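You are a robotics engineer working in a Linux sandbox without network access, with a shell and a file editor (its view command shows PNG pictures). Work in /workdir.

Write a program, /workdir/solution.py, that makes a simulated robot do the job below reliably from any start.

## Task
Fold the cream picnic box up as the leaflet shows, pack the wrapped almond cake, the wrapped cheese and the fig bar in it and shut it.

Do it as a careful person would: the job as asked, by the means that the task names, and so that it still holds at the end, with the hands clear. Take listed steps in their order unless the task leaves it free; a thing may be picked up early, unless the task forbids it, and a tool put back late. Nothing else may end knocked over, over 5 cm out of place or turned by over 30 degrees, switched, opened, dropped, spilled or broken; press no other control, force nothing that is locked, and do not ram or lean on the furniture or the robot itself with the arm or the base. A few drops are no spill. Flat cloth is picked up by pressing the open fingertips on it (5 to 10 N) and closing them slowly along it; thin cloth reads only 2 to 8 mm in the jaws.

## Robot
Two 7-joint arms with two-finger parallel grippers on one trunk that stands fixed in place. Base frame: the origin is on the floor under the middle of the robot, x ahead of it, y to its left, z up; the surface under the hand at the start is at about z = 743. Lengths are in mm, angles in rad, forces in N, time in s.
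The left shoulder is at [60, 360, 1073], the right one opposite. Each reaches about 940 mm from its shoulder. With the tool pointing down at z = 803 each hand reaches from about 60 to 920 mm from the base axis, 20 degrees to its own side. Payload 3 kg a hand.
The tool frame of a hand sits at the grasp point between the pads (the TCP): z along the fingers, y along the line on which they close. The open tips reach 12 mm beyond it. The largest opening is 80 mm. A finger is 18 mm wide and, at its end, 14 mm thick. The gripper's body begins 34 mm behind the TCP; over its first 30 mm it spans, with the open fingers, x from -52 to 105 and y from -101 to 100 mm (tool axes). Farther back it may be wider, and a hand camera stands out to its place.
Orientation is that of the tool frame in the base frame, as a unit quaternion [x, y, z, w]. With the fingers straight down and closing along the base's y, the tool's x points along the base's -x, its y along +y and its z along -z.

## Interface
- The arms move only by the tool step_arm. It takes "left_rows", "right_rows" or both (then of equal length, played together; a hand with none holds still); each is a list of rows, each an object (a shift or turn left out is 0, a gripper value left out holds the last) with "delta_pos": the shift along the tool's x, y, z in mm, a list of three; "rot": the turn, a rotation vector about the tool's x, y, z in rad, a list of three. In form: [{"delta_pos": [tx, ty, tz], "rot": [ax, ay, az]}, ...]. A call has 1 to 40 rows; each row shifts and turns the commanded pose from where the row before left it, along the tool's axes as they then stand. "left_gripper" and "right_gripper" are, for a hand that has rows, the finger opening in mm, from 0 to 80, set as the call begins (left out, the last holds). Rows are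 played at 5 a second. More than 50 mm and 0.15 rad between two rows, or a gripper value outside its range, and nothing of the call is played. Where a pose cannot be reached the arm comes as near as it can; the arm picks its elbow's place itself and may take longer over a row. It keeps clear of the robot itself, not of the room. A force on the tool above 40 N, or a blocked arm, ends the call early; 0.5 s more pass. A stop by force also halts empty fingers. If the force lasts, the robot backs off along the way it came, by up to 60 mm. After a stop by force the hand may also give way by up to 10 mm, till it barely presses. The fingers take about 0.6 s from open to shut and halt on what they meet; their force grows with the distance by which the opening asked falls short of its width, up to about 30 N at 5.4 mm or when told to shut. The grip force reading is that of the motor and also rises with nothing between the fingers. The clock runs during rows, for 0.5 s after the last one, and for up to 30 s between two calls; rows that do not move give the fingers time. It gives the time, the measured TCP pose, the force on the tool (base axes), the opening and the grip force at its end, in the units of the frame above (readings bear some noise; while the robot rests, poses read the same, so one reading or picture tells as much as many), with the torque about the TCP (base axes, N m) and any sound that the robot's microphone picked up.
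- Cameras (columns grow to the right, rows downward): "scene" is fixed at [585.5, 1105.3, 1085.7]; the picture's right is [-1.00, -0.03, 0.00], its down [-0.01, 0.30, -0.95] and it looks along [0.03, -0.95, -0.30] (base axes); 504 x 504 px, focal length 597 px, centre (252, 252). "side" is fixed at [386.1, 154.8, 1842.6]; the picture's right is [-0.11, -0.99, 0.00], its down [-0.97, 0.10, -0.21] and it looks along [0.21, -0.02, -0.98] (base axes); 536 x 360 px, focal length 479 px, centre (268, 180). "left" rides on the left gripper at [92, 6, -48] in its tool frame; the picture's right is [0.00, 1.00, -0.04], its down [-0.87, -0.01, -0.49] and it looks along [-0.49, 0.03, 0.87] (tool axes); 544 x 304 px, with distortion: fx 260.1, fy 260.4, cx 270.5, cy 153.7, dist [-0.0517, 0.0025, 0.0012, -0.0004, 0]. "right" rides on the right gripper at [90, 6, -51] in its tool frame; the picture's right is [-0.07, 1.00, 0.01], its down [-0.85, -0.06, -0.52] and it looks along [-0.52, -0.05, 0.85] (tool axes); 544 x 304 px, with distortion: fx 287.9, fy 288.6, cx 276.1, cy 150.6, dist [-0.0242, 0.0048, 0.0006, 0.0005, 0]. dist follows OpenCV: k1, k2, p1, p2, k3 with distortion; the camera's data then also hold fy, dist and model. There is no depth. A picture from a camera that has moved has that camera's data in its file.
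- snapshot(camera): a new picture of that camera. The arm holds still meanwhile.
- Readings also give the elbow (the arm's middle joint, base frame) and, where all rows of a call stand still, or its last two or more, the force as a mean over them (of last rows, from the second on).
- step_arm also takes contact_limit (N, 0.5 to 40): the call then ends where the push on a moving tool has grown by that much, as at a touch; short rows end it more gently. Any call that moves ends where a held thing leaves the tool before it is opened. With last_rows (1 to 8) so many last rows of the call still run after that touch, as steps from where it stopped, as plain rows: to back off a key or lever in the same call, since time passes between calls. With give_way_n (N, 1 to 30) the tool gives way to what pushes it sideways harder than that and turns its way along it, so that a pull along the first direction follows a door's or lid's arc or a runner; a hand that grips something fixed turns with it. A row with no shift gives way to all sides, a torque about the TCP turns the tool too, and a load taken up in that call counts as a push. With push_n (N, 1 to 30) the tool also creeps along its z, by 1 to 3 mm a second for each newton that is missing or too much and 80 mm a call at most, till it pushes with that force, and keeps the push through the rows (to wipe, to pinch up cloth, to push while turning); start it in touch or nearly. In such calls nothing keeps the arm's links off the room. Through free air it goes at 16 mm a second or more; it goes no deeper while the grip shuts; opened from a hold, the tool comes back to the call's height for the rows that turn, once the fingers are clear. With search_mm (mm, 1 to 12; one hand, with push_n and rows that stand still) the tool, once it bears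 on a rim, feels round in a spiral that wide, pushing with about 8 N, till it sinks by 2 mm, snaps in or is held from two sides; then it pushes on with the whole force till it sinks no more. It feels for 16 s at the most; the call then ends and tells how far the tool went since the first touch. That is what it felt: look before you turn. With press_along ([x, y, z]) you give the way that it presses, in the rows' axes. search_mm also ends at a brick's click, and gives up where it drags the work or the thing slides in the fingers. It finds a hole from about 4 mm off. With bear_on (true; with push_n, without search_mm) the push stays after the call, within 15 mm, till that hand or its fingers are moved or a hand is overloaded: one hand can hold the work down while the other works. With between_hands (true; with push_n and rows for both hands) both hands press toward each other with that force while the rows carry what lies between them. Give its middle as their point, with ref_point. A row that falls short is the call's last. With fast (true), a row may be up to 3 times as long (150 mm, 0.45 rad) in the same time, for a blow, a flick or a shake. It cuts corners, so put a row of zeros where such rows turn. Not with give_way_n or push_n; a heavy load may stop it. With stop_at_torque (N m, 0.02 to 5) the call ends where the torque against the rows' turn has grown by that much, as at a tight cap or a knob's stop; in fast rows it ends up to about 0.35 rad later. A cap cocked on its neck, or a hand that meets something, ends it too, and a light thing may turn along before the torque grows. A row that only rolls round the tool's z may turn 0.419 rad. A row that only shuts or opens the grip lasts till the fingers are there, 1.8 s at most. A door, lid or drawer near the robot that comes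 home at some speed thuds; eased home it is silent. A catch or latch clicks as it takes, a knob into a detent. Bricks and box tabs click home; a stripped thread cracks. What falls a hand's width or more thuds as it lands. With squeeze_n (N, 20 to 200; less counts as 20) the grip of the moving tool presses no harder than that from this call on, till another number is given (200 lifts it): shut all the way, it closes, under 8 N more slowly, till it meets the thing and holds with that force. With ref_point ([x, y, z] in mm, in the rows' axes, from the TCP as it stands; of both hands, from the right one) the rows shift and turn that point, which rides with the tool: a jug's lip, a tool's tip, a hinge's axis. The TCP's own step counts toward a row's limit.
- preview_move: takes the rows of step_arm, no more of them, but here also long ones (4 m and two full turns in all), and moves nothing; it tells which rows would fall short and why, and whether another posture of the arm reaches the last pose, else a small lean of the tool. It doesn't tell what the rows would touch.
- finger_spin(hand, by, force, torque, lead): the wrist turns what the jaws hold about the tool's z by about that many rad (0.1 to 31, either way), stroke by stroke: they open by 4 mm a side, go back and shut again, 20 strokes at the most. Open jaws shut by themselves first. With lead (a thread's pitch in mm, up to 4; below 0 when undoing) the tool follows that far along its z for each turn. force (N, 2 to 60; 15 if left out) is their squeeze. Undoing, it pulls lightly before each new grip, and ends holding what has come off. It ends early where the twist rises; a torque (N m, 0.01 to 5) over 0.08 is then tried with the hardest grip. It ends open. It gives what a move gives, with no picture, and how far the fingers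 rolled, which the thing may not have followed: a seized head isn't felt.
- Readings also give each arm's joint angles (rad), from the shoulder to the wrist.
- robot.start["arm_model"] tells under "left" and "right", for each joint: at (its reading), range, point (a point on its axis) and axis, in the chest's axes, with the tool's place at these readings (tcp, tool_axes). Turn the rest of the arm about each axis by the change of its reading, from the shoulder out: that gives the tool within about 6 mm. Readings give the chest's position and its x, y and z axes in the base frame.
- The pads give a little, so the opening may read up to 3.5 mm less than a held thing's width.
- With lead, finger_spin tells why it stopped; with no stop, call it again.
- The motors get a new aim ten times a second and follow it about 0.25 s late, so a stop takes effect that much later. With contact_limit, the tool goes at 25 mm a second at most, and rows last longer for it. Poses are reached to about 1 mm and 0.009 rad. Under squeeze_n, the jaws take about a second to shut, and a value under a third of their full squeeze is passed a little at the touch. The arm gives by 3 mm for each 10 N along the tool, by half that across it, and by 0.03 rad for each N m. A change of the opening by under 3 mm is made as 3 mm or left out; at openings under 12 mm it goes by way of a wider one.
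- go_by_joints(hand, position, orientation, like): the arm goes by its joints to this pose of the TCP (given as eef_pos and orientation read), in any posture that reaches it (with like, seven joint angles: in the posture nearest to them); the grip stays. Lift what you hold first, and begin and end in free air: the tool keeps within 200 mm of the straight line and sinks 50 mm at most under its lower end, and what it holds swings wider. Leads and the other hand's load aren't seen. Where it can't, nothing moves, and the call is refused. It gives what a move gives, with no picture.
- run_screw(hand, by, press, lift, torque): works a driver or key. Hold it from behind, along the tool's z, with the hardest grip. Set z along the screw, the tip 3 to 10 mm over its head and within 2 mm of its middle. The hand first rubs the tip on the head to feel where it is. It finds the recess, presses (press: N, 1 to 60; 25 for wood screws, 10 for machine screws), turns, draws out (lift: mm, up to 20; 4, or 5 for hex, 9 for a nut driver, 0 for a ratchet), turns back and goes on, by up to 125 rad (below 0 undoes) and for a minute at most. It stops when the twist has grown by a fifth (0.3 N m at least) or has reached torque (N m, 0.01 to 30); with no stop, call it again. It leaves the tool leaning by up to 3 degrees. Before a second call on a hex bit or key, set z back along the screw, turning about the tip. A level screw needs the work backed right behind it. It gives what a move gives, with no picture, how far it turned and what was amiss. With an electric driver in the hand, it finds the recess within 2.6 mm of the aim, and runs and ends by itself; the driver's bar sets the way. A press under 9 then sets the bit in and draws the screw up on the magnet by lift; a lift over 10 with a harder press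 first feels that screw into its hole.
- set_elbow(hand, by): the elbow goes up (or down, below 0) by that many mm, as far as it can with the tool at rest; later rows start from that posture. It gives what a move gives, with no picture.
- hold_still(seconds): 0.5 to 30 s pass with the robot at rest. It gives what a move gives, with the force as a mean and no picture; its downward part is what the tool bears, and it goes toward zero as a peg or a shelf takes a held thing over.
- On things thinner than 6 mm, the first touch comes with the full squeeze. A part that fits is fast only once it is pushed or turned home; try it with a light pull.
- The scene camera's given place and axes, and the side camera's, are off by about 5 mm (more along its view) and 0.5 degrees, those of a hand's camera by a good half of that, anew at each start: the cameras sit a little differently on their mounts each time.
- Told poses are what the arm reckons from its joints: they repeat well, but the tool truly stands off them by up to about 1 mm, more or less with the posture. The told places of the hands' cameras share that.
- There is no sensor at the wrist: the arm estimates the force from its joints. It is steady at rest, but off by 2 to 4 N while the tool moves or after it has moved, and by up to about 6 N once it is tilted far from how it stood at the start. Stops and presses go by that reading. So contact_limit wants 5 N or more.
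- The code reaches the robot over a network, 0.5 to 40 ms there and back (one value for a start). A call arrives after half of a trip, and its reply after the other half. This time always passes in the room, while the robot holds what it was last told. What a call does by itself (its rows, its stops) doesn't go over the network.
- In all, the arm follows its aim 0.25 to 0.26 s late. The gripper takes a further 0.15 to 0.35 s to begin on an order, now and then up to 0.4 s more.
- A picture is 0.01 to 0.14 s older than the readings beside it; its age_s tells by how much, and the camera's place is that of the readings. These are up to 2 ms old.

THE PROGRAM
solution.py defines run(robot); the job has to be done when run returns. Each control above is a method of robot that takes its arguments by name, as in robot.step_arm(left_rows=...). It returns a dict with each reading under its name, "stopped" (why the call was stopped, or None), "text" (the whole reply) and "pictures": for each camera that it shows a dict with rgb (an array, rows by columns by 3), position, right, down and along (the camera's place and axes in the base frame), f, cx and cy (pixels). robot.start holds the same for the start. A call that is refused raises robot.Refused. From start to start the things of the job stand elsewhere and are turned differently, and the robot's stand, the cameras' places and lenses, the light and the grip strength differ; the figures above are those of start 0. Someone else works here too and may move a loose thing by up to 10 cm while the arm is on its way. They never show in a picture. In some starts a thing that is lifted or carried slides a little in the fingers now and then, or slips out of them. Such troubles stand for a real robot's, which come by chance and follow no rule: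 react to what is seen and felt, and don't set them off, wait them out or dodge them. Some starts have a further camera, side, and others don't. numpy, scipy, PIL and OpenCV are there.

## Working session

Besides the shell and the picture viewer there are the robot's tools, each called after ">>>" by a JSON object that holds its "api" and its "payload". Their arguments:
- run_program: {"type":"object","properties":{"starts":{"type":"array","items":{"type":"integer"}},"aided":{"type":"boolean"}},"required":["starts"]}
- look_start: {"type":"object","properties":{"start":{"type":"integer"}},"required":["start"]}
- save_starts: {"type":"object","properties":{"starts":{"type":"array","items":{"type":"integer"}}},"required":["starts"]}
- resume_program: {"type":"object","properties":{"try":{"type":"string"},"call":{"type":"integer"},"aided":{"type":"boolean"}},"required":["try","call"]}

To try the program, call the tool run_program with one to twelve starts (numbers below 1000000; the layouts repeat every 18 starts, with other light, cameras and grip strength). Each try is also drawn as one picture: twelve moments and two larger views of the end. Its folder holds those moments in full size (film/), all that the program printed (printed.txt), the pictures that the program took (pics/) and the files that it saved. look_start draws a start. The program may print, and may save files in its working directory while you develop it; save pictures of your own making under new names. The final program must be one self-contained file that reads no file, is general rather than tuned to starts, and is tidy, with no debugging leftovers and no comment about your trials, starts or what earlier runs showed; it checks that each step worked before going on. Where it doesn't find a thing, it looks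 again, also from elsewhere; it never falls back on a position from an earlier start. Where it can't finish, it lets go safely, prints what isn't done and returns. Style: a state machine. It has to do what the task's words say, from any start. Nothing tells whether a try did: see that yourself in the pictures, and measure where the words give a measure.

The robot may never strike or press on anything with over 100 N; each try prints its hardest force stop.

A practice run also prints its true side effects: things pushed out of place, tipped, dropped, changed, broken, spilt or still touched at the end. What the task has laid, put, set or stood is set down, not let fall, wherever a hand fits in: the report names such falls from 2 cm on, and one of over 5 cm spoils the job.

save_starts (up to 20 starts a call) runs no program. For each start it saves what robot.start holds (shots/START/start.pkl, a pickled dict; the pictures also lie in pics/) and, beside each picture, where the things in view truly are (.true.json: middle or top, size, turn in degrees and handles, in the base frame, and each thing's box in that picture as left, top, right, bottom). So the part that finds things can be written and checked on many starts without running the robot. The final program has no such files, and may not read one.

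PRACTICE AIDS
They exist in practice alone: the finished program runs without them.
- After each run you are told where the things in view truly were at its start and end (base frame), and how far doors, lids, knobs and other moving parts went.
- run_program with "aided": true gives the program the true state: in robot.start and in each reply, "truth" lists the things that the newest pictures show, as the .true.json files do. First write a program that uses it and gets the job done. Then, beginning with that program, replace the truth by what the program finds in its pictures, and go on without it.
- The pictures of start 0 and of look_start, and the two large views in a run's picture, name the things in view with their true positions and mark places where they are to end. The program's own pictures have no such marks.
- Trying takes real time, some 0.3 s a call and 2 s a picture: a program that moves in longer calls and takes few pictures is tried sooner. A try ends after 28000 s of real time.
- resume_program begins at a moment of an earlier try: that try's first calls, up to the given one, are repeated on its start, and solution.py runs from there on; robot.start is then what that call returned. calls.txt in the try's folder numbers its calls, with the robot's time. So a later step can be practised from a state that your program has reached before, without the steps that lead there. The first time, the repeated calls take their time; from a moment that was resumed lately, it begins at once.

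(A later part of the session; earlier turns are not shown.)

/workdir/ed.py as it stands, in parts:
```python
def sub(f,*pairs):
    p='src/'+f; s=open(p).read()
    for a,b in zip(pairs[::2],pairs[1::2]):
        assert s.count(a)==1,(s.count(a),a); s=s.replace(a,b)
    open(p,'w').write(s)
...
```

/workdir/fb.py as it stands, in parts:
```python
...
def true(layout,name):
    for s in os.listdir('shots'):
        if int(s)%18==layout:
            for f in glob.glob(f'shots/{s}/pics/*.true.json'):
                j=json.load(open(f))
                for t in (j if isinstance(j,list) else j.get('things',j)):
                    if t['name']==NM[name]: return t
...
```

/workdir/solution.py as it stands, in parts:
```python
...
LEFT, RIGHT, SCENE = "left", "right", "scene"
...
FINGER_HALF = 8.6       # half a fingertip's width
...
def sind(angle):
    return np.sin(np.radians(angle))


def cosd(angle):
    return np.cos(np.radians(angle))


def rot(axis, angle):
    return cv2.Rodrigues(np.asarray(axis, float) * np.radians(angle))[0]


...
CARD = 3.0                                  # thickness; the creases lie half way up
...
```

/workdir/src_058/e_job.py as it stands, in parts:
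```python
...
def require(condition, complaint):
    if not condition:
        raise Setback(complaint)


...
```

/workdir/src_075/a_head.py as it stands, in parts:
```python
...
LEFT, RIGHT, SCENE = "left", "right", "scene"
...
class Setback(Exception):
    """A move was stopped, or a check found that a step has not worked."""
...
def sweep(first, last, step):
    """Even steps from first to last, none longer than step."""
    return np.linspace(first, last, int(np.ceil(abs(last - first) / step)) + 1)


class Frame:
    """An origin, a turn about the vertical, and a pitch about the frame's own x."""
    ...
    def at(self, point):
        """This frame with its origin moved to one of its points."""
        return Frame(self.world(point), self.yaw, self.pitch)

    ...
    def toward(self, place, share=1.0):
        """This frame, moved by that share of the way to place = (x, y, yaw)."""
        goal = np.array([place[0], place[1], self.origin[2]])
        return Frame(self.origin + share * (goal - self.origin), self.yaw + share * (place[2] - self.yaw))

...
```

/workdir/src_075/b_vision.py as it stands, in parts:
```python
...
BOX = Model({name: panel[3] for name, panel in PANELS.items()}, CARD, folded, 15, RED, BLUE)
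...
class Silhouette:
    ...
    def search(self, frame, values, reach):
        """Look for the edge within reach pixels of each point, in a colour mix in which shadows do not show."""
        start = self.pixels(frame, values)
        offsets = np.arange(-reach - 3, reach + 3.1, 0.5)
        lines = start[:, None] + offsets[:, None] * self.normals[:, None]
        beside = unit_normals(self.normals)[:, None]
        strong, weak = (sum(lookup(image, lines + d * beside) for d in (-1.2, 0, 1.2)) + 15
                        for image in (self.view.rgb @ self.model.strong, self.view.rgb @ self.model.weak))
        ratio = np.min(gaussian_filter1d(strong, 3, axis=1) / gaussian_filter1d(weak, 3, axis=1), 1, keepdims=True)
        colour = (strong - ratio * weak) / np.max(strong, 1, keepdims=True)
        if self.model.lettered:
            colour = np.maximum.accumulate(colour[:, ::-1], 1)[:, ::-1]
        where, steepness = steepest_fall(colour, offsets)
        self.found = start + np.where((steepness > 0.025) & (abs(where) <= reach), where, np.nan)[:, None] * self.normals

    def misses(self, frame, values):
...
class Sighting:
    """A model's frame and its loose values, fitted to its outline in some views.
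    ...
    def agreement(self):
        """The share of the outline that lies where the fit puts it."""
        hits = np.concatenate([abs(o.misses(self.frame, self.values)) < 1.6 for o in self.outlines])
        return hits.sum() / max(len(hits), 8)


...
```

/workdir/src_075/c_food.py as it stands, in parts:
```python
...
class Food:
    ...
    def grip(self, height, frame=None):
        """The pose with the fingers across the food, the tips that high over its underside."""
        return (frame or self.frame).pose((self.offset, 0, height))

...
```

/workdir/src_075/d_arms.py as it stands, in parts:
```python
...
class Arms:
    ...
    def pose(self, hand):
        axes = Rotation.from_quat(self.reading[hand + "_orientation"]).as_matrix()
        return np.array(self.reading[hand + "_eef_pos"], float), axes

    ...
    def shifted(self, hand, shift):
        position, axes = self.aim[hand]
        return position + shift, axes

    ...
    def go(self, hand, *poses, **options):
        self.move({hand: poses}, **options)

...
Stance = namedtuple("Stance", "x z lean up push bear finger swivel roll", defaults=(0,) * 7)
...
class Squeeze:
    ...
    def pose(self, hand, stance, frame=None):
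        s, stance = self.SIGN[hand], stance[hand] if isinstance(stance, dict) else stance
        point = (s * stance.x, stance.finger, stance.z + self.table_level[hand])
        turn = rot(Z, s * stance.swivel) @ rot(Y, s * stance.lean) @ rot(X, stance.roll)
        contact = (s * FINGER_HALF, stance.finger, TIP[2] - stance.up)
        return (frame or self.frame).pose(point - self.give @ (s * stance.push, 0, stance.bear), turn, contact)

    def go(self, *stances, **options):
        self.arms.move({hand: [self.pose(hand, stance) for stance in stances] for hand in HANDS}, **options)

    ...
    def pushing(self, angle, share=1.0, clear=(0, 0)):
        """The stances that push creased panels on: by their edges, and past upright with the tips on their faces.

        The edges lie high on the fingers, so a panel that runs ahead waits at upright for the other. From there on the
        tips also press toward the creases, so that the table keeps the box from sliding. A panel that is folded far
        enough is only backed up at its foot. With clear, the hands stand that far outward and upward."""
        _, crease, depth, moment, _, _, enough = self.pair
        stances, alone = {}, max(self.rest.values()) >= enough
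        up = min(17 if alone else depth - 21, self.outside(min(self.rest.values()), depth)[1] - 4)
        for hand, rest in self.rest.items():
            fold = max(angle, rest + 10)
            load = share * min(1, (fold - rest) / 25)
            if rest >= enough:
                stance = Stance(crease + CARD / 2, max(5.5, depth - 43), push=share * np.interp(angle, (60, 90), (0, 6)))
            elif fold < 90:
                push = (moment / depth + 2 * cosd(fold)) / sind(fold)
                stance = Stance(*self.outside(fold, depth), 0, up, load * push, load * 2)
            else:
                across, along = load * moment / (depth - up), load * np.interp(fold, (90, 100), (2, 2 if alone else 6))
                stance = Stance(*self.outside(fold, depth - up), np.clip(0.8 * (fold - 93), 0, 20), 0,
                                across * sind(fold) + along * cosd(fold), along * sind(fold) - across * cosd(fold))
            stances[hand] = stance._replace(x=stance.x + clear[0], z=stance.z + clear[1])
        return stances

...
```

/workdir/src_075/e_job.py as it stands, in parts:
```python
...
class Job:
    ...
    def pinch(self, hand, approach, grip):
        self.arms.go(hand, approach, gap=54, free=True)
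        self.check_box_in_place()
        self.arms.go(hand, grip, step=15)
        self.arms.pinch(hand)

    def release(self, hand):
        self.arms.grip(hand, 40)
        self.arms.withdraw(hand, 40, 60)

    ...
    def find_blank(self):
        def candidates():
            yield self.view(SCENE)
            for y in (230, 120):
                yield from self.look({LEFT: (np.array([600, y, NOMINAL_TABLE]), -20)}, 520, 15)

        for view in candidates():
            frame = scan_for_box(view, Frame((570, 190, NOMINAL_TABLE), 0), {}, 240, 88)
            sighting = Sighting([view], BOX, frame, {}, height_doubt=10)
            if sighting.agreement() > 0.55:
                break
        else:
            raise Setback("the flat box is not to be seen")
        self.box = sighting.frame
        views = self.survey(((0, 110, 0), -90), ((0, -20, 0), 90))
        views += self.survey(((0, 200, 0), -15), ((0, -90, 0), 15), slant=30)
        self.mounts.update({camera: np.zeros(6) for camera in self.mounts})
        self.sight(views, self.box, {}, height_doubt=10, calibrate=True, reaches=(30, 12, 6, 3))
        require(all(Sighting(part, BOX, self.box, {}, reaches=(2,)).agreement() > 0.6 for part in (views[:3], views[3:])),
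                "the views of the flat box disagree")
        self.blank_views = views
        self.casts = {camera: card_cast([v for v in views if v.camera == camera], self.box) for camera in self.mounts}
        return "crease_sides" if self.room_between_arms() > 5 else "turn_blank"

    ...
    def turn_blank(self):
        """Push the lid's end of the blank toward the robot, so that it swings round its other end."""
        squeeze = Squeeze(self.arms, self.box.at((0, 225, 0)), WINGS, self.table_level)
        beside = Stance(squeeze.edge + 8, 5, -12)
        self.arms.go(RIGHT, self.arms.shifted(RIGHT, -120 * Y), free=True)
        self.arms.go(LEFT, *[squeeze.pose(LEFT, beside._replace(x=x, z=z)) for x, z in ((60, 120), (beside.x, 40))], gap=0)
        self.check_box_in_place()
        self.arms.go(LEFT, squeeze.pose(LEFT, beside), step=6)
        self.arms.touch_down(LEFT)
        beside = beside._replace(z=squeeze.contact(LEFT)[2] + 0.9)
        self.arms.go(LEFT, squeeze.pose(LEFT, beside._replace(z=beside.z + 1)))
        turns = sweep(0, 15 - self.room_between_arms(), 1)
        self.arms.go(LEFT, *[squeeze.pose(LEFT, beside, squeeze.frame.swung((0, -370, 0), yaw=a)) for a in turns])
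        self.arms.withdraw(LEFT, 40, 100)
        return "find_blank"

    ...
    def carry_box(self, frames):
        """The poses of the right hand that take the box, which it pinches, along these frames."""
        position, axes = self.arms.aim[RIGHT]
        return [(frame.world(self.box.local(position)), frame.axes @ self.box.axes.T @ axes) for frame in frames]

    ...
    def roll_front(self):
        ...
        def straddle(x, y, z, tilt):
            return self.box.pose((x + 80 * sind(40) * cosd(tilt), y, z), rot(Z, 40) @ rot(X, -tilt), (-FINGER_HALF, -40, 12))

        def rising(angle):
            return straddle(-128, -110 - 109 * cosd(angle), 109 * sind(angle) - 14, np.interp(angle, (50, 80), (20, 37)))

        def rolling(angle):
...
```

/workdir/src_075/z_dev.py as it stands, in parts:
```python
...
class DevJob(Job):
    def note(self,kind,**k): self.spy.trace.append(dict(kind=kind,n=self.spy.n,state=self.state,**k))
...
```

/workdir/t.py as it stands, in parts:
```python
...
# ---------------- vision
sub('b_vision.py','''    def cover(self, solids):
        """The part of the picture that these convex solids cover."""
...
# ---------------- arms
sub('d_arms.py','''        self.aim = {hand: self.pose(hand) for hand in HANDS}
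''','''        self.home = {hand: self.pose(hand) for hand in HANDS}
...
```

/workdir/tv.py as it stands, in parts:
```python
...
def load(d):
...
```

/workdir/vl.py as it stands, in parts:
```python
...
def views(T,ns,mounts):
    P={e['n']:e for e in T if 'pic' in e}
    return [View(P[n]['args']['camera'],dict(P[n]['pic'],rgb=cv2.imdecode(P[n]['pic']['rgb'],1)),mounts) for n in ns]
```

```bash
cd /workdir && sed -n '421,$p' src/e_job.py
```

```text
    def lock_front(self):
        """Pinch the rolled wall and rock the hand: forward lifts the tabs over their slots, back drives them in."""
        for lift_first in (True, False, False, True, False):
            if lift_first:
                self.arms.go(RIGHT, self.astride(-96, 17, -12), step=3, turn=3)
                self.arms.go(RIGHT, *[self.astride(-99, 17, -12)] * 3, gap=0)
                self.arms.go(RIGHT, self.astride(-97, 18, -4), self.astride(-97, 19, 2), turn=1.5)
                self.arms.wait(3)
                self.arms.clicks = 0
                self.arms.go(RIGHT, self.astride(-97, 19, 9), turn=1.2)
            else:
                self.arms.go(RIGHT, self.astride(-97, 19, 4), step=3, turn=3)
                self.arms.grip(RIGHT, 0)
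            self.arms.go(RIGHT, self.astride(-98, 18, 0), self.astride(-100, 17, -7), turn=1.2)
            self.arms.grip(RIGHT, 20)
            self.arms.go(RIGHT, self.astride(RIM_Y, 14, 0), self.astride(RIM_Y, 4, 0), step=1.5)
            if self.arms.clicks >= 2:
                break
        require(self.arms.clicks >= 2, "the front wall's tabs have not clicked")
        self.locked = True
        self.folds.update(dict.fromkeys((*SIDES.panels, *FRONT_EARS), 89), **LOCKED)
        self.arms.grip(RIGHT, 40)
        self.arms.withdraw(RIGHT, 90)
        self.release(LEFT)
        self.measure(self.survey_tray())
        return "move_box"

    # ---- the lid

    def check_lid(self):
        views = self.survey(((0, 220, 60), self.box.yaw - 130), ((0, 60, 30), self.box.yaw + 70))
        swung = self.folds.get("lid", 0) > 0
        self.measure(views, "back", *["lid"] * swung)
        self.measure(views, "flap", *WINGS.panels)
        if not self.box.near(LID_PLACE):
            return "move_box"
        if not self.folded_up:
            if self.folds["back"] < 15 or self.folds["flap"] < 25:
                return "fold_back"
            if self.short_of(WINGS.panels, 12):
                return "crease_wings"
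            if self.short_of(WINGS.panels, WINGS.enough):
                return "raise_wings"
        self.folded_up = True
        return "find_food" if self.to_pack else "shut_lid"

    def fold_back(self):
        """Tip the tray so that the flap can be pinched, then fold the back wall and the flap by it."""
        def tipped(share):
            return flat.at((0, 0, 15 * np.sqrt(share))).swung((0, FRONT_Y, 0), pitch=17 * share)

        def flap_grip(back, lid, flap, reach=18, share=0):
            point = folded("flap", (0, FLAP_Y + reach, CARD / 2), {"back": back, "lid": lid, "flap": flap})
            return tipped(share).pose(point, rot(X, back + lid + flap - 90))

        flat, shares = self.box, sweep(0, 1, 0.07) ** 2
        hanging = self.folds["back"] - 2.7, -2, self.folds["flap"] * (self.folds["flap"] > 12)
        self.pinch(RIGHT, self.rim_grip(90), self.rim_grip())
        tipping = self.carry_box([tipped(s) for s in shares])
        self.arms.go(LEFT, flat.pose((0, 330, 260), rot(X, -45)), flap_grip(*hanging, 110, 1), gap=80, free=True)
        self.arms.go(RIGHT, *tipping)
        self.arms.go(LEFT, flap_grip(*hanging, 18, 1), step=15)
        self.arms.pinch(LEFT)
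        self.arms.move({LEFT: [flap_grip(15 - 15 * s, 10 - 10 * s, 0, 19 - s, s) for s in shares[::-1]],
                        RIGHT: tipping[::-1]})
        self.arms.go(LEFT, *[flap_grip(a, 15, -5, 19) for a in sweep(18, 86, 4)])
        self.folds.update(back=26, lid=-2)
        self.arms.wait(3)
        self.arms.go(LEFT, *[flap_grip(a, 10, 0) for a in sweep(85, 45, 5)],
                     *[flap_grip(45, 10, a) for a in sweep(5, 105, 5)])
        self.folds.update(flap=54)
        self.arms.wait(3)
        self.arms.go(LEFT, *[flap_grip(45, 10, a) for a in sweep(100, 55, 5)],
                     *[flap_grip(a, -2, 54) for a in sweep(51, 27, 3)])
        self.arms.grip(LEFT, 60)
        self.arms.withdraw(LEFT, 85)
        self.release(RIGHT)
        return "check_lid"

    def lid_frames(self, first, last):
        """The frames of the lid, at the middle of its wings, as it swings about the back crease."""
        level = self.box.at((0, WING_MIDDLE, 0))
        return [level.swung((0, BACK_Y - WING_MIDDLE, 0), pitch=pitch) for pitch in sweep(first, last, 2.4)]

    def crease_wings(self):
        """Press the lid flat, which tips the tray up, and squeeze it till the creases of both wings buckle."""
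        frames = self.lid_frames(0, self.folds["back"] - 3)
        squeeze = Squeeze(self.arms, frames[0], WINGS, self.table_level)
        edge = squeeze.edge
        # Swivelled, the raised finger of each hand presses the lid flat while the other comes down beside the wing.
        over = Stance(edge + 6, 18, -2.5, up=12, finger=-31, swivel=15, roll=20)
        held = Stance(edge, 16, -8, up=12, push=9, roll=2)
        for hand in HANDS:
            self.arms.go(hand, squeeze.pose(hand, over._replace(z=150, lean=0)), gap=60, free=True)
        self.check_box_in_place()
        squeeze.go(over._replace(z=80, lean=0), step=25)
        squeeze.go(over, step=6)
        squeeze.go(over._replace(x=edge, push=5), step=2)
        squeeze.go(over._replace(x=edge, push=5, swivel=0),
                   Stance(edge, 14, -2.5, up=12, push=5, finger=-43, swivel=-10, roll=20),
                   Stance(edge, 14, -2.5, up=12, push=5, finger=-43, swivel=-10, roll=6),
                   Stance(edge, 14, -2.5, up=12, push=6, finger=-43, roll=6),
                   held, step=4, turn=2.5)
        squeeze.check_hold(held)
        bent = squeeze.buckling(16, -9, 310, 22)
        squeeze.go(Stance(edge, 13, -9, up=12, push=16), bent, step=1.5)
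        squeeze.go(*[bent._replace(push=push) for push in (25, 27, 27)])
        squeeze.go(*[squeeze.buckling(a, (a - 45) / 3, 310, 27) for a in (*sweep(17, 32, 1), *sweep(35, 62, 3))])
        self.folds.update(dict.fromkeys(WINGS.panels, 36))
        eased = squeeze.ease(60, 48)
        squeeze.carry(eased, frames)
        squeeze.go(eased._replace(x=edge + 5, z=eased.z - 5), Stance(edge + 5, 130), step=15)
        return "check_lid"

    def raise_wings(self):
        frames = self.lid_frames(self.folds["back"] - 1.5, 0)
        squeeze = Squeeze(self.arms, frames[0], WINGS, self.table_level)
        self.arms.go(LEFT, frames[0].pose((150, 30, 170)), free=True)
        squeeze.hover(self.folds)
        self.check_box_in_place()
        squeeze.nip(frames)
        self.folds.update(dict.fromkeys(WINGS.panels, 88))
        squeeze.overfold(108)
        squeeze.carry(squeeze.pushing(108, 0), frames[:0:-1])
        squeeze.go(Stance(125, 25, 10), Stance(140, 130), step=15)
        return "check_lid"

    # ---- packing

    def find_food(self):
        """Find the next food; one that lies too close to another for the fingers waits for a later turn."""
        def next_food():
            return max(self.to_pack, key=lambda name: min(self.room.get(name, 2), 2))

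        name, table, views = next_food(), self.box.origin[2], []
        self.arms.go(LEFT, self.box.pose((100, 330, 260)), free=True)
        for x, y, yaw in ((620, -170, 0), (600, -230, 70), (550, -380, -20), (560, 100, 60)):
            views += self.look({RIGHT: (np.array([x, y, table]), yaw)}, 420, 25)
            frame, score = spot_food(name, views, self.casts, table)
            if score > 0.75:
                break
        require(score > 0.3, f"the {name} is not to be seen")
        views = [self.look({RIGHT: (frame.origin, yaw)}, 230, 35)[0] for yaw in (-30, 30, 95)]
        foods = {other: Food(other, views, self.casts, table) for other in SLOTS}
        self.food = foods.pop(name)
        if not self.food.found:
            return "find_food"
        self.room[name] = self.food.choose_grip([food for food in foods.values() if food.found])
        return "pick_food" if next_food() == name else "find_food"

    def jaws_press(self):
        """Whether the grip force, which reads noisily, is enough to lift a food; each attempt asks for more."""
        forces = [self.arms.grip_force(RIGHT)]
        while len(forces) < 5 and np.mean(forces) > 0.25:
            self.arms.wait(0.5)
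            forces.append(self.arms.grip_force(RIGHT))
        return np.mean(forces) > LEAST_GRIP[self.food.name] + 0.2 * (self.attempt - 1)

    def grip_gently(self):
        """Close in tiny steps till the jaws just press, also with the food lifted: a millimetre more would crush it.

        The jaws make no small moves, so they open again before each step. The cake is too soft to be felt for sure,
        so they close on it only as far as its width allows."""
        deepest = 0.7 + 0.3 * self.attempt if self.food.name == CAKE else 4
        for gap in np.arange(self.food.loose_gap() - 6, self.food.width - deepest, -0.2):
            self.arms.go(RIGHT, self.food.grip(GRIP_HEIGHT), step=3, gap=gap + 4.5)
            self.arms.grip(RIGHT, gap)
            if self.jaws_press():
                self.arms.go(RIGHT, self.food.grip(GRIP_HEIGHT + 4), step=3)
                if self.jaws_press():
                    break

    def pick_food(self):
        food = self.food
        self.arms.go(RIGHT, food.grip(100), food.grip(50), free=True)
        view = self.view(RIGHT)
        if food.likeness(view, food.frame) < 0.4:
            return self.leave_food("has been moved")
        food.refit(view)
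        self.arms.go(RIGHT, food.grip(30), gap=food.loose_gap(), free=True)
        if food.likeness(self.view(RIGHT), food.frame) < 0.4:
            return self.leave_food("has been moved")
        self.arms.go(RIGHT, food.grip(13), step=3)
        if self.arms.lag(RIGHT) > 2.5:
            self.room[food.name] = -np.inf
            return self.leave_food("has no room for the fingers")
        self.grip_gently()
        self.arms.go(RIGHT, food.grip(24), step=4)
        self.arms.wait(1)
        view = self.view(RIGHT)
        if food.likeness(view, food.held(self.arms.pose(RIGHT))) < max(0.25, food.likeness(view, food.frame)):
            return self.leave_food("has not come up")
        self.carrying = True
        return "place_food"

    def leave_food(self, reason):
        print(f"The {self.food.name} {reason}.")
        self.carrying = False
        self.arms.grip(RIGHT, max(self.arms.gap(RIGHT), self.food.loose_gap()))
        self.arms.withdraw(RIGHT, 100)
        return "find_food"

    def set_down(self, frame):
        self.arms.go(RIGHT, self.food.grip(28, frame), step=15, free=True)
        self.arms.go(RIGHT, self.food.grip(GRIP_HEIGHT + 1, frame), step=4)
        self.arms.grip(RIGHT, self.arms.gap(RIGHT) + 8)
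        self.carrying = False
        self.arms.withdraw(RIGHT, 85)

    def place_food(self):
        food, (x, y, yaw) = self.food, SLOTS[self.food.name]
        slot = Frame(self.box.world((x, y, CARD)), self.box.yaw + yaw)
        above = food.grip(75, slot)
        self.arms.go(RIGHT, self.arms.shifted(RIGHT, Z * (above[0] - self.arms.aim[RIGHT][0])), above, step=20, turn=6)
        if self.box_has_moved():
            return "place_food"
        if food.likeness(self.view(RIGHT), food.held(self.arms.pose(RIGHT))) < 0.25:
            return self.leave_food("has slipped")
        self.set_down(slot)
        if food.likeness(self.view(RIGHT), slot) < 0.25:
            return self.leave_food("is not in its place")
        self.to_pack.remove(food.name)
        self.room.clear()
        return "find_food" if self.to_pack else "check_lid"

    # ---- shutting

    def shut_lid(self):
        """Swing the lid over with the left hand, tuck the flap in with the right, and press the lid home."""
        def bends(swing, flap=0):
            back = min(90, swing - np.interp(swing, (24, 98), (-2, 8)))
            return {"back": back, "lid": swing - back, "flap": flap}

        def on_lid(swing, reach, off=0):
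            return folded("lid", (0, LID_Y + reach, -off), bends(swing))

        def hooking(swing, reach=173, tilt=None):
            tilt = tilt or np.interp(swing, (24, 90, 120, 150), (58, 10, 10, 36))
            off = 20 * np.tan(np.radians(max(0, 90 - swing - tilt)))
            return self.box.pose(on_lid(swing, reach, off), rot(X, -tilt), (0, 40, 12))

        def pressing(swing, tilt=None):
            """One finger presses on the lid; without a tilt given, the other stands behind the back wall."""
            point = on_lid(swing, 70)
            tilt = tilt or np.degrees(np.arccos((BACK_Y + 2 - point[1]) / 80))
            return self.box.pose(point, rot(X, -tilt), (0, -40, 12))

        def in_front(y, z):
            return self.box.pose((0, y, z), FRONT_TURN, (-FINGER_HALF, 0, 12))

        def tucking(swing, flap):
            reach = min(30, on_lid(swing, FLAP_Y - LID_Y, -CARD / 2)[2] - 71)
            return in_front(*folded("flap", (0, FLAP_Y + reach, 0), bends(swing, flap))[1:])

        below = np.clip(self.folds["back"] - 8, 12, 17)
        self.arms.go(RIGHT, in_front(-150, 110), gap=60, free=True)
        self.arms.set_elbow(RIGHT, self.box.origin[2] + 350)
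        self.arms.go(RIGHT, in_front(-135, 75), free=True)
        self.check_box_in_place()
        self.arms.go(RIGHT, in_front(-120, 42), in_front(FRONT_Y - 3, 42), step=10)
        self.arms.go(LEFT, self.box.pose((0, 400, 260), rot(X, -30)), hooking(below, 260), gap=80, free=True)
        self.check_box_in_place()
        self.arms.go(LEFT, hooking(below), step=20)
        self.arms.go(LEFT, *[hooking(a) for a in sweep(below + 3, 120, 3.5)])
        self.folds.update(back=52, lid=45)
        self.arms.go(RIGHT, in_front(-170, 50), in_front(-190, 115), step=25)
        self.arms.go(LEFT, *[hooking(a) for a in sweep(123, 150, 3)])
        self.arms.go(LEFT, hooking(150, 95), hooking(150, 90, 27), pressing(150, 27), step=10)
        self.arms.go(LEFT, pressing(150), pressing(156), pressing(161), step=4, turn=3)
        self.arms.go(RIGHT, tucking(161, 30), step=20)
        self.arms.go(RIGHT, *[tucking(161, a) for a in sweep(36, 102, 6)])
        swings = sweep(162, 171, 1)
        self.arms.move({LEFT: [pressing(a) for a in swings], RIGHT: [tucking(a, 102) for a in swings]})
        self.arms.go(RIGHT, in_front(-110, 75), in_front(-110, 110), step=8)
        self.arms.go(LEFT, *[pressing(a) for a in sweep(172, 179, 1)])
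        self.press_lid()
        self.arms.withdraw(LEFT, 60, 100)
        return "check_shut"

    def press_lid(self):
        def over_flap(z):
            return self.box.pose((0, -78, z), FRONT_TURN, (FINGER_HALF, 0, 12))

        self.arms.go(RIGHT, over_flap(100), gap=60, step=20, free=True)
        self.arms.go(RIGHT, over_flap(66), step=10)
        self.arms.go(RIGHT, over_flap(52), step=2)
        self.arms.wait(4)
        self.arms.go(RIGHT, over_flap(70), step=10)
        self.arms.withdraw(RIGHT, 100)
        return "check_shut"

    def check_shut(self):
        views, folds = self.survey_tray(), {**self.folds, "back": 88, "lid": 92, "flap": 87}
        folds.update(likeliest(views, self.box, folds, "lid", self.guesses("lid")))
        shut = Sighting(views, BOX, self.box, folds, ["lid"], reaches=(20, 10, 5, 3))
        if shut.agreement() < 0.65 or shut.values["lid"] < 78:
            return "check_lid"
        return "done" if shut.values["lid"] > 87 else "press_lid"


def run(robot):
    Job(robot).run()
```

```bash
cd /workdir && cat > lf.py <<'E'
import json,glob,re
for s in range(18):
    out=[]
    for f in sorted(glob.glob(f'shots/{s}/pics/*.true.json')):
        d=json.load(open(f))
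        t=json.dumps(d)
        for k,v in (d.items()):
            if 'leaflet' in k: out.append((f.split('_')[-1][:-10],v))
            elif isinstance(v,list):
                for e in v:
                    if 'leaflet' in str(e): out.append((f.split('_')[-1][:-10],e))
    print(s,out)
E
python3 lf.py | cut -c1-600
```

```text
0 []
1 []
2 []
3 []
4 []
5 []
6 []
7 []
8 []
9 []
10 [('left', {'name': 'picnic box leaflet', 'centre': [942.0, 191.0, 871.0], 'size': [420.0, 193.0, 265.0], 'yaw': -98.0, 'tilt': 0, 'foot_top_z': [738.0, 1004.0], 'box': [179, 149, 456, 314]}), ('right', {'name': 'picnic box leaflet', 'centre': [942.0, 191.0, 871.0], 'size': [420.0, 193.0, 265.0], 'yaw': -98.0, 'tilt': 0, 'foot_top_z': [738.0, 1004.0], 'box': [458, 211, 546, 301]}), ('scene', {'name': 'picnic box leaflet', 'centre': [942.0, 191.0, 871.0], 'size': [420.0, 193.0, 265.0], 'yaw': -98.0, 'tilt': 0, 'foot_top_z': [738.0, 1004.0], 'box': [0, 83, 209, 300]}), ('side', {'name': 'picni
11 []
12 []
13 []
14 []
15 []
16 []
17 []
```

```bash
cd /workdir && ls v | head -100; ls runs | head -12; ls runs/001*/pics | head -30; python3 -c "import cv2; print(cv2.__version__, cv2.SIFT_create())"
```

```text
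a.png
all.png
b.png
c.pkl
e.png
fb.pkl
r.png
scene0.png
scene1.png
side0.png
side1.png
002_start10
003_start3
004_start3
005_start3
006_start3
007_start3
008_start3
009_start3
010_start3
011_start3
013_start3
014_start3
4.12.0 < cv2.SIFT 0x7f4e0d658c10>ls: cannot access 'runs/001*/pics': No such file or directory
```

```bash
cd /workdir && ls runs/002_start10/pics pics; cat > lf.py <<'E'
import cv2,numpy as np,glob
ims=[]
for s in range(18):
    im=cv2.imread(f'shots/{s}/pics/000_scene.png')
    ims.append(cv2.putText(cv2.resize(im,(504,504))[40:340,:300].copy(),str(s),(5,290),0,.7,(0,0,255),2))
cv2.imwrite('v/a.png',np.vstack([np.hstack(ims[i:i+6]) for i in (0,6,12)]))
E
python3 lf.py
```

```text
pics:

runs/002_start10/pics:
000_left.json
000_left.png
000_right.json
000_right.png
000_scene.json
000_scene.png
000_side.json
000_side.png
002_left.json
002_left.png
004_left.json
004_left.png
007_left.json
007_left.png
009_left.json
009_left.png
011_left.json
011_left.png
014_left.json
014_left.png
016_left.json
016_left.png
018_left.json
018_left.png
021_left.json
021_left.png
023_left.json
023_left.png
026_left.json
026_left.png
028_left.json
028_left.png
030_left.json
030_left.png
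034_left.json
034_left.png
036_left.json
036_left.png
039_left.json
039_left.png
041_left.json
041_left.png
043_left.json
043_left.png
046_left.json
046_left.png
048_left.json
048_left.png
050_left.json
050_left.png
```

View /workdir/v/a.png

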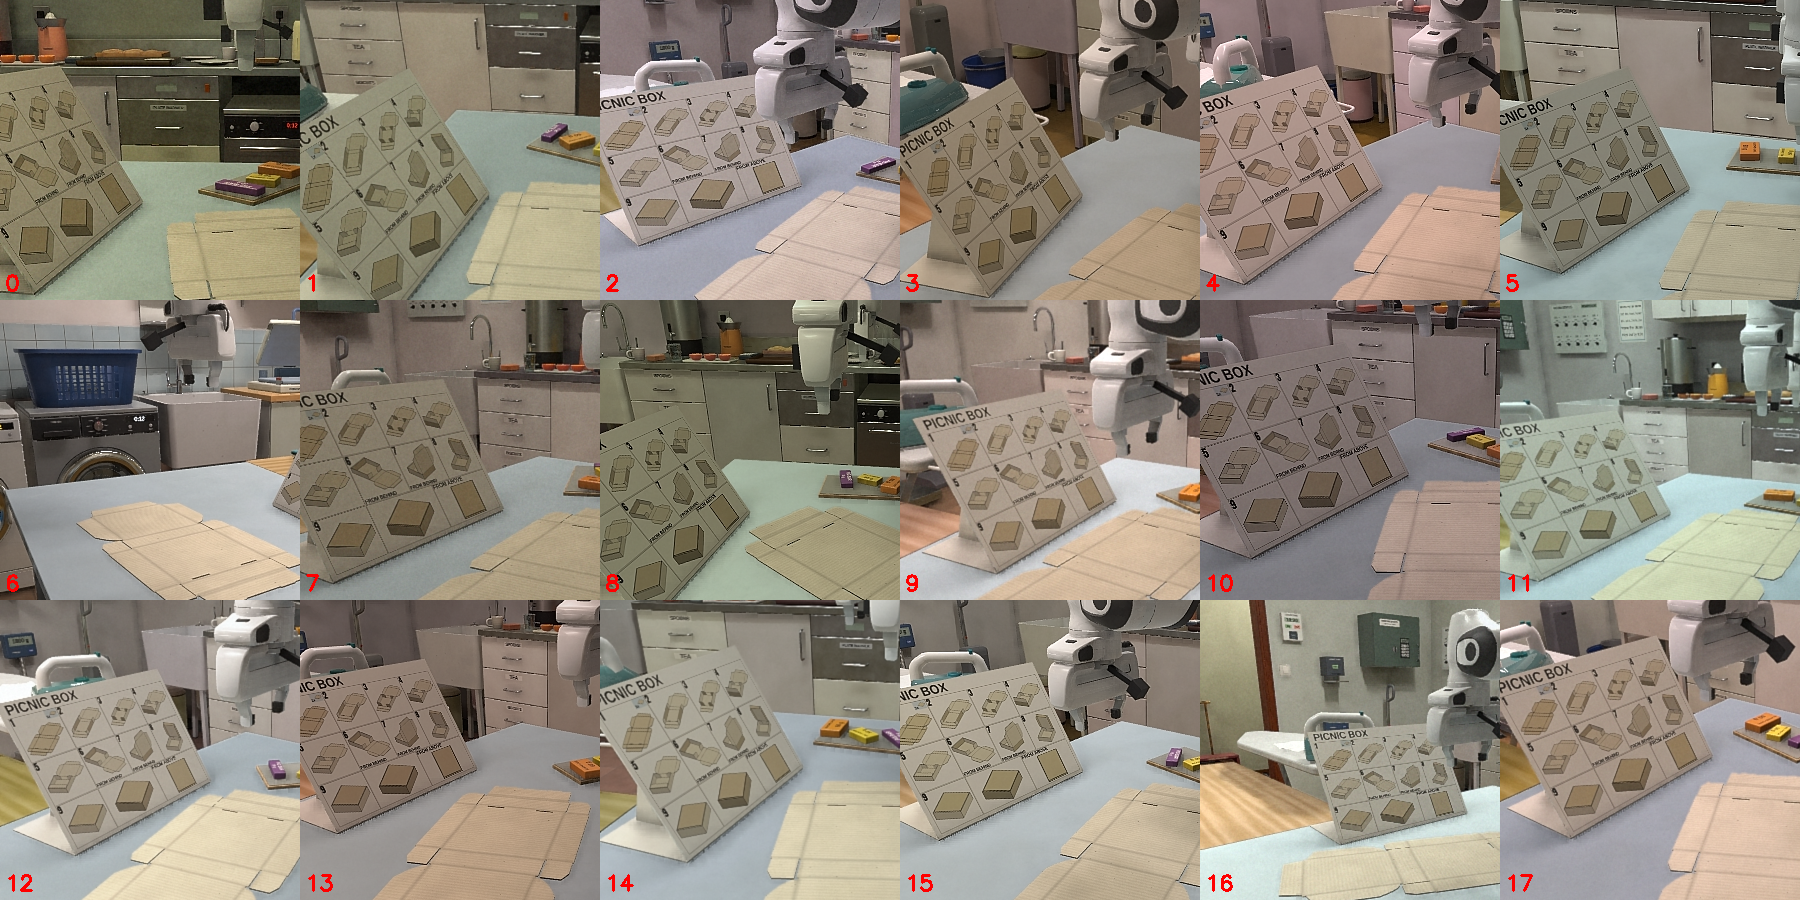

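```bash
cd /workdir && cat > e.py <<'E'
from ed import *
sub('b_vision.py','''        self.found = start + np.where((steepness > 0.025) & (abs(where) <= reach), where, np.nan)[:, None] * self.normals
''','''        where = np.where((steepness > 0.025) & (abs(where) <= reach), where, np.nan)
        self.found = start + where[:, None] * self.normals
''')
sub('d_arms.py','''                stance = Stance(crease + CARD / 2, max(5.5, depth - 43), push=share * np.interp(angle, (60, 90), (0, 6)))
''','''                push = np.interp(angle, (60, 90), (0, 6))
                stance = Stance(crease + CARD / 2, max(5.5, depth - 43), push=share * push)
''')
sub('e_job.py','''        require(all(Sighting(part, BOX, self.box, {}, reaches=(2,)).agreement() > 0.6 for part in (views[:3], views[3:])),
                "the views of the flat box disagree")
''','''        for part in (views[:3], views[3:]):
            require(Sighting(part, BOX, self.box, {}, reaches=(2,)).agreement() > 0.6, "the views of the box disagree")
''')
sub('e_job.py','''        self.arms.go(LEFT, *[squeeze.pose(LEFT, beside._replace(x=x, z=z)) for x, z in ((60, 120), (beside.x, 40))], gap=0)
''','''        approach = beside._replace(x=60, z=120), beside._replace(z=40)
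        self.arms.go(LEFT, *[squeeze.pose(LEFT, stance) for stance in approach], gap=0)
''')
sub('e_job.py','''            return self.box.pose((x + 80 * sind(40) * cosd(tilt), y, z), rot(Z, 40) @ rot(X, -tilt), (-FINGER_HALF, -40, 12))
''','''            turn = rot(Z, 40) @ rot(X, -tilt)
            return self.box.pose((x + 80 * sind(40) * cosd(tilt), y, z), turn, (-FINGER_HALF, -40, 12))
''')
sub('e_job.py','''            return straddle(-128, -110 - 109 * cosd(angle), 109 * sind(angle) - 14, np.interp(angle, (50, 80), (20, 37)))
''','''            tilt = np.interp(angle, (50, 80), (20, 37))
            return straddle(-128, -110 - 109 * cosd(angle), 109 * sind(angle) - 14, tilt)
''')
E
python3 e.py; sed -i '1s/^/\n/' src/c_food.py; head -4 src/c_food.py; python3 mk.py final; awk 'length>120{print FILENAME": "FNR": "length}' solution.py; grep -n -B3 '^# ------' solution.py; cat src/z_dev.py; python3 - <<'E'
import ast,re,collections
s=open('/workdir/solution.py').read()
c=collections.Counter(re.findall(r'[A-Za-z_]\w*',s))
t=ast.parse(s)
for n in ast.walk(t):
    if isinstance(n,(ast.FunctionDef,ast.ClassDef)) and c[n.name]<2: print('unused',n.name)
    if isinstance(n,ast.Name) and isinstance(n.ctx,ast.Store) and c[n.id]<2: print('unused var',n.id)
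    if isinstance(n,ast.Attribute) and isinstance(n.ctx,ast.Store) and c[n.attr]<2: print('unused attr',n.attr)
E
```

```text
# ---------------------------------------------------------------- the foods

1473 lines
33-        raise Setback(complaint)
34-
35-
36:# ---------------------------------------------------------------- geometry
--
95-        return np.linalg.norm(self.origin[:2] - place[:2]) < 25 and abs(self.yaw - place[2]) < 6
96-
97-
98:# ---------------------------------------------------------------- the box
--
172-    return np.column_stack([points, np.broadcast_to(z, len(points))])
173-
174-
175:# ---------------------------------------------------------------- vision
--
383-    return max(guesses, key=score)
384-
385-
386:# ---------------------------------------------------------------- the foods
--
485-        return Frame(origin, np.degrees(np.arctan2(axes[1, 0], axes[0, 0])))
486-
487-
488:# ---------------------------------------------------------------- the arms
--
746-        self.arms.wait(4)
747-        self.go(*[self.pushing(a, max(0, 1 - (top - a) / 35)) for a in sweep(top, end, 8)])
748-
749:# ---------------------------------------------------------------- the job


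# ================= dev harness
import pickle, base64, sys, time, traceback
SHORT={'left side':'L','right side':'R','left front ear':'LF','right front ear':'RF','left back ear':'LB','right back ear':'RB','front wall':'F','wall top':'T','inner wall':'I','back wall':'B','lid':'Lid','left lid wing':'LW','right lid wing':'RW','lid flap':'Fl'}
class Quit(BaseException): pass
class Spy:
    def __init__(s,robot):
        s.r=robot; s.start=robot.start; s.Refused=robot.Refused; s.n=0; s.trace=[]; s.job=None; s.pics=[]
    def __getattr__(s,name):
        def f(**k):
            fr=sys._getframe(1); st=[]
            while fr:
                if isinstance(fr.f_locals.get('self'),Job) and fr.f_code.co_name not in ('run','wrapped'): st.append((fr.f_code.co_name,fr.f_lineno))
                fr=fr.f_back
            if HOOK: k=HOOK(s,name,k,st) or k
            rep=getattr(s.r,name)(**k); s.n+=1
            e=dict(kind='call',n=s.n,name=name,stack=st[::-1],args={a:(len(v) if a.endswith('rows') else v) for a,v in k.items()},last={a:v for a,v in rep.items() if a!='pictures'},aim=dict(s.job.arms.aim))
            if s.job.box is not None: e['box']=(s.job.box.origin,s.job.box.yaw)
            if name=='snapshot':
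                p=dict(rep['pictures'][k['camera']]); p['rgb']=cv2.imencode('.png',np.asarray(p['rgb']))[1]; e['pic']=p
            s.trace.append(e); return rep
        return f
HOOK=None
LAST=[]; _init=Sighting.__init__
def _logged(s,*a,**k): _init(s,*a,**k); LAST[:]=LAST[-1:]+[s]
Sighting.__init__=_logged
JOB=[]; _refit=Food.refit; _like=Food.likeness; _choose=Food.choose_grip
def refit(s,*v):
    f0=s.frame; a=_refit(s,*v); JOB[0].note('food',name=s.name,views=[v.n for v in s.views],frame0=(f0.origin,f0.yaw),frame=(s.frame.origin,s.frame.yaw),size=stretched(s.name,USUAL_SIZE[s.name],s.stretch),agree=a,mounts=dict(JOB[0].mounts),casts=s.casts); return a
def like(s,*a): w=_like(s,*a); JOB[0].note('text',text=f"w{100*w:.0f}"); return w
def choose(s,n): r=_choose(s,n); JOB[0].note('text',text=f"room{r:.0f}@{s.offset}"); return r
Food.refit=refit; Food.likeness=like; Food.choose_grip=choose
class DevJob(Job):
    def note(self,kind,**k): self.spy.trace.append(dict(kind=kind,n=self.spy.n,state=self.state,**k))
    def view(self,camera):
        v=Job.view(self,camera); v.n=self.spy.n; return v
    def probe(self,name,views): self.note('probe',name=name,views=[v.n for v in views],box=(self.box.origin,self.box.yaw),folds=dict(self.folds),mounts=dict(self.mounts))
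    def sight(self,views,frame,folds,loose=(),**o):
        pre=dict(views=[v.n for v in views],box0=(frame.origin,frame.yaw),folds0=dict(folds),mounts=dict(self.mounts),loose=self.__dict__.pop('panels',loose),options=o)
        try: Job.sight(self,views,frame,folds,loose,**o)
        finally: self.note('sight',box=(LAST[-1].frame.origin,LAST[-1].frame.yaw),folds=dict(LAST[-1].values),agree=LAST[-1].agreement(),**pre)
    def measure(self,views,*panels):
        self.note('measure',views=[v.n for v in views],box0=(self.box.origin,self.box.yaw),folds0=dict(self.folds),mounts=dict(self.mounts),panels=panels)
        self.panels=panels; return Job.measure(self,views,*panels)
    def box_has_moved(self):
        m=Job.box_has_moved(self); self.note('moved',here=LAST[-2].agreement(),best=LAST[-1].agreement()); return m
    def check_shut(self):
        r=Job.check_shut(self); self.note('text',text=f"(a{100*LAST[-1].agreement():.0f} Lid{LAST[-1].values['lid']:.1f})"); return r
    def memory(self):
        d={k:v for k,v in self.__dict__.items() if k not in ('arms','spy','blank_views','food','food_views') and not callable(v)}
        def enc(v):
            if isinstance(v,Frame): return ('Frame',v.origin,v.yaw,v.pitch)
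            if type(v).__name__=='Food': return ('Food',[enc(x) for x in v])
            if type(v) is dict: return {a:enc(b) for a,b in v.items()}
            return v
        return pickle.dumps(dict(job=enc(d),aim=self.arms.aim,arms={k:getattr(self.arms,k) for k in('clicks','pinching','home')},n=self.spy.n))
    def __getattribute__(self,name):
        v=object.__getattribute__(self,name)
        if name!='state' and name==object.__getattribute__(self,'__dict__').get('state') and sys._getframe(1).f_code.co_name=='run':
            self.note('state',memory=self.memory())
            if name in STOP_AT: raise Quit
        return v
def run(robot):
    spy=Spy(robot)
    if RESUME:
        m=pickle.loads(base64.b64decode(RESUME)); job=DevJob.__new__(DevJob); job.arms=Arms(spy)
        def dec(v):
            if type(v) is tuple and len(v) and isinstance(v[0],str) and v[0]=='Frame': return Frame(*v[1:])
            if type(v) is tuple and len(v) and isinstance(v[0],str) and v[0]=='Food': return Food(*[dec(x) for x in v[1]])
            if type(v) is dict: return {a:dec(b) for a,b in v.items()}
            return v
        spy.start=dict(spy.start,pictures={h:dict(position=np.zeros(3),along=np.zeros(3)) for h in HANDS}); job=DevJob(spy)
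        job.__dict__.update(dec(m['job'])); job.arms.aim=m['aim']; job.arms.__dict__.update(m.get('arms',{})); spy.n=m['n']
        if FORCE_STATE: job.state=FORCE_STATE
    else: job=DevJob(spy)
    job.spy=spy; spy.job=job; JOB[:]=[job]
    import builtins
    globals()['print']=lambda *a,**k:(job.note('print',text=' '.join(map(str,a))),builtins.print(*a,**k))
    try: job.run()
    except Quit: pass
    except Exception as e: job.note('print',text='CRASH '+traceback.format_exc()[-700:] if not isinstance(e,Setback) else 'SETBACK '+str(e))
    finally: pickle.dump(spy.trace,open('trace.pkl','wb'))
```

```bash
cd /workdir && sed -i '1s/^/\n/' src/e_job.py && python3 - <<'E'
import pickle
keys={s:round(pickle.load(open(f'shots/{s}/start.pkl','rb'))['left_eef_pos'][0]+pickle.load(open(f'shots/{s}/start.pkl','rb'))['right_eef_pos'][1],1) for s in range(18)}
print(keys)
open('x6.py','w').write(f'KEYS={keys}\n'+'''
PLANS={0:dict(crease_sides=(-60,50,12),fold_back=(-60,60,-12),shut_lid=(30,80,-10)),
       1:dict(raise_sides=(30,-70,10),crease_wings=(-80,20,10),find_food=(-50,70,-15)),
       5:dict(fold_back_ears=(40,-70,15),raise_wings=(0,90,-8)),
       7:dict(hold_tray=(-50,-60,10),roll_front=5),
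       9:dict(lock_front=0,place_food=1),
       10:dict(roll_front=2,fold_back=12,shut_lid=9)}
PLAN={}
def _inject(state):
    orig=getattr(Job,state)
    def wrapped(self):
        what=PLAN.pop(state,None)
        if isinstance(what,tuple):
            dx,dy,dyaw=what; old=self.box
            if state in('crease_sides','raise_sides'): self.box=Frame(old.origin+(dx,dy,0),old.yaw+dyaw)
            else:
                aims=dict(self.arms.aim); grip=self.rim_grip if self.locked else self.near_grip
                self.arms.go(LEFT,self.arms.shifted(LEFT,100*Y+40*Z),free=True)
                self.pinch(RIGHT,grip(100),grip())
                frames=[old.toward((old.origin[0]+dx,old.origin[1]+dy,old.yaw+dyaw),s) for s in sweep(0,1,.1)]
                self.arms.go(RIGHT,*self.carry_box([f.at(3*Z) for f in frames]+frames[-1:]),step=12,turn=2.5)
                self.release(RIGHT)
                for h in (RIGHT,LEFT): self.arms.go(h,aims[h],free=True)
            self.note('text',text='<MOVED>')
        elif what is not None:
            mv=self.arms.move; n=[0]
            def move(*a,**k):
                mv(*a,**k); n[0]+=1
                if n[0]==what or (what==0 and self.arms.clicks>=2):
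                    del self.arms.move; raise Setback('INJECTED')
            self.arms.move=move
        return orig(self)
    setattr(Job,state,wrapped)
for st in {s for p in PLANS.values() for s in p}: _inject(st)
_run=run
def run(robot):
    k=robot.start['left_eef_pos'][0]+robot.start['right_eef_pos'][1]
    PLAN.update(PLANS[min(PLANS,key=lambda s:abs(KEYS[s]-k))]); _run(robot)
''')
E
python3 mk.py +x6.py
```

```text
{0: 324.4, 1: 269.3, 2: 388.6, 3: 344.3, 4: 306.8, 5: 134.2, 6: 324.0, 7: 264.8, 8: 182.1, 9: 415.3, 10: 357.8, 11: 311.5, 12: 316.9, 13: 224.8, 14: 327.4, 15: 469.8, 16: 434.3, 17: 215.2}
1599 lines
```

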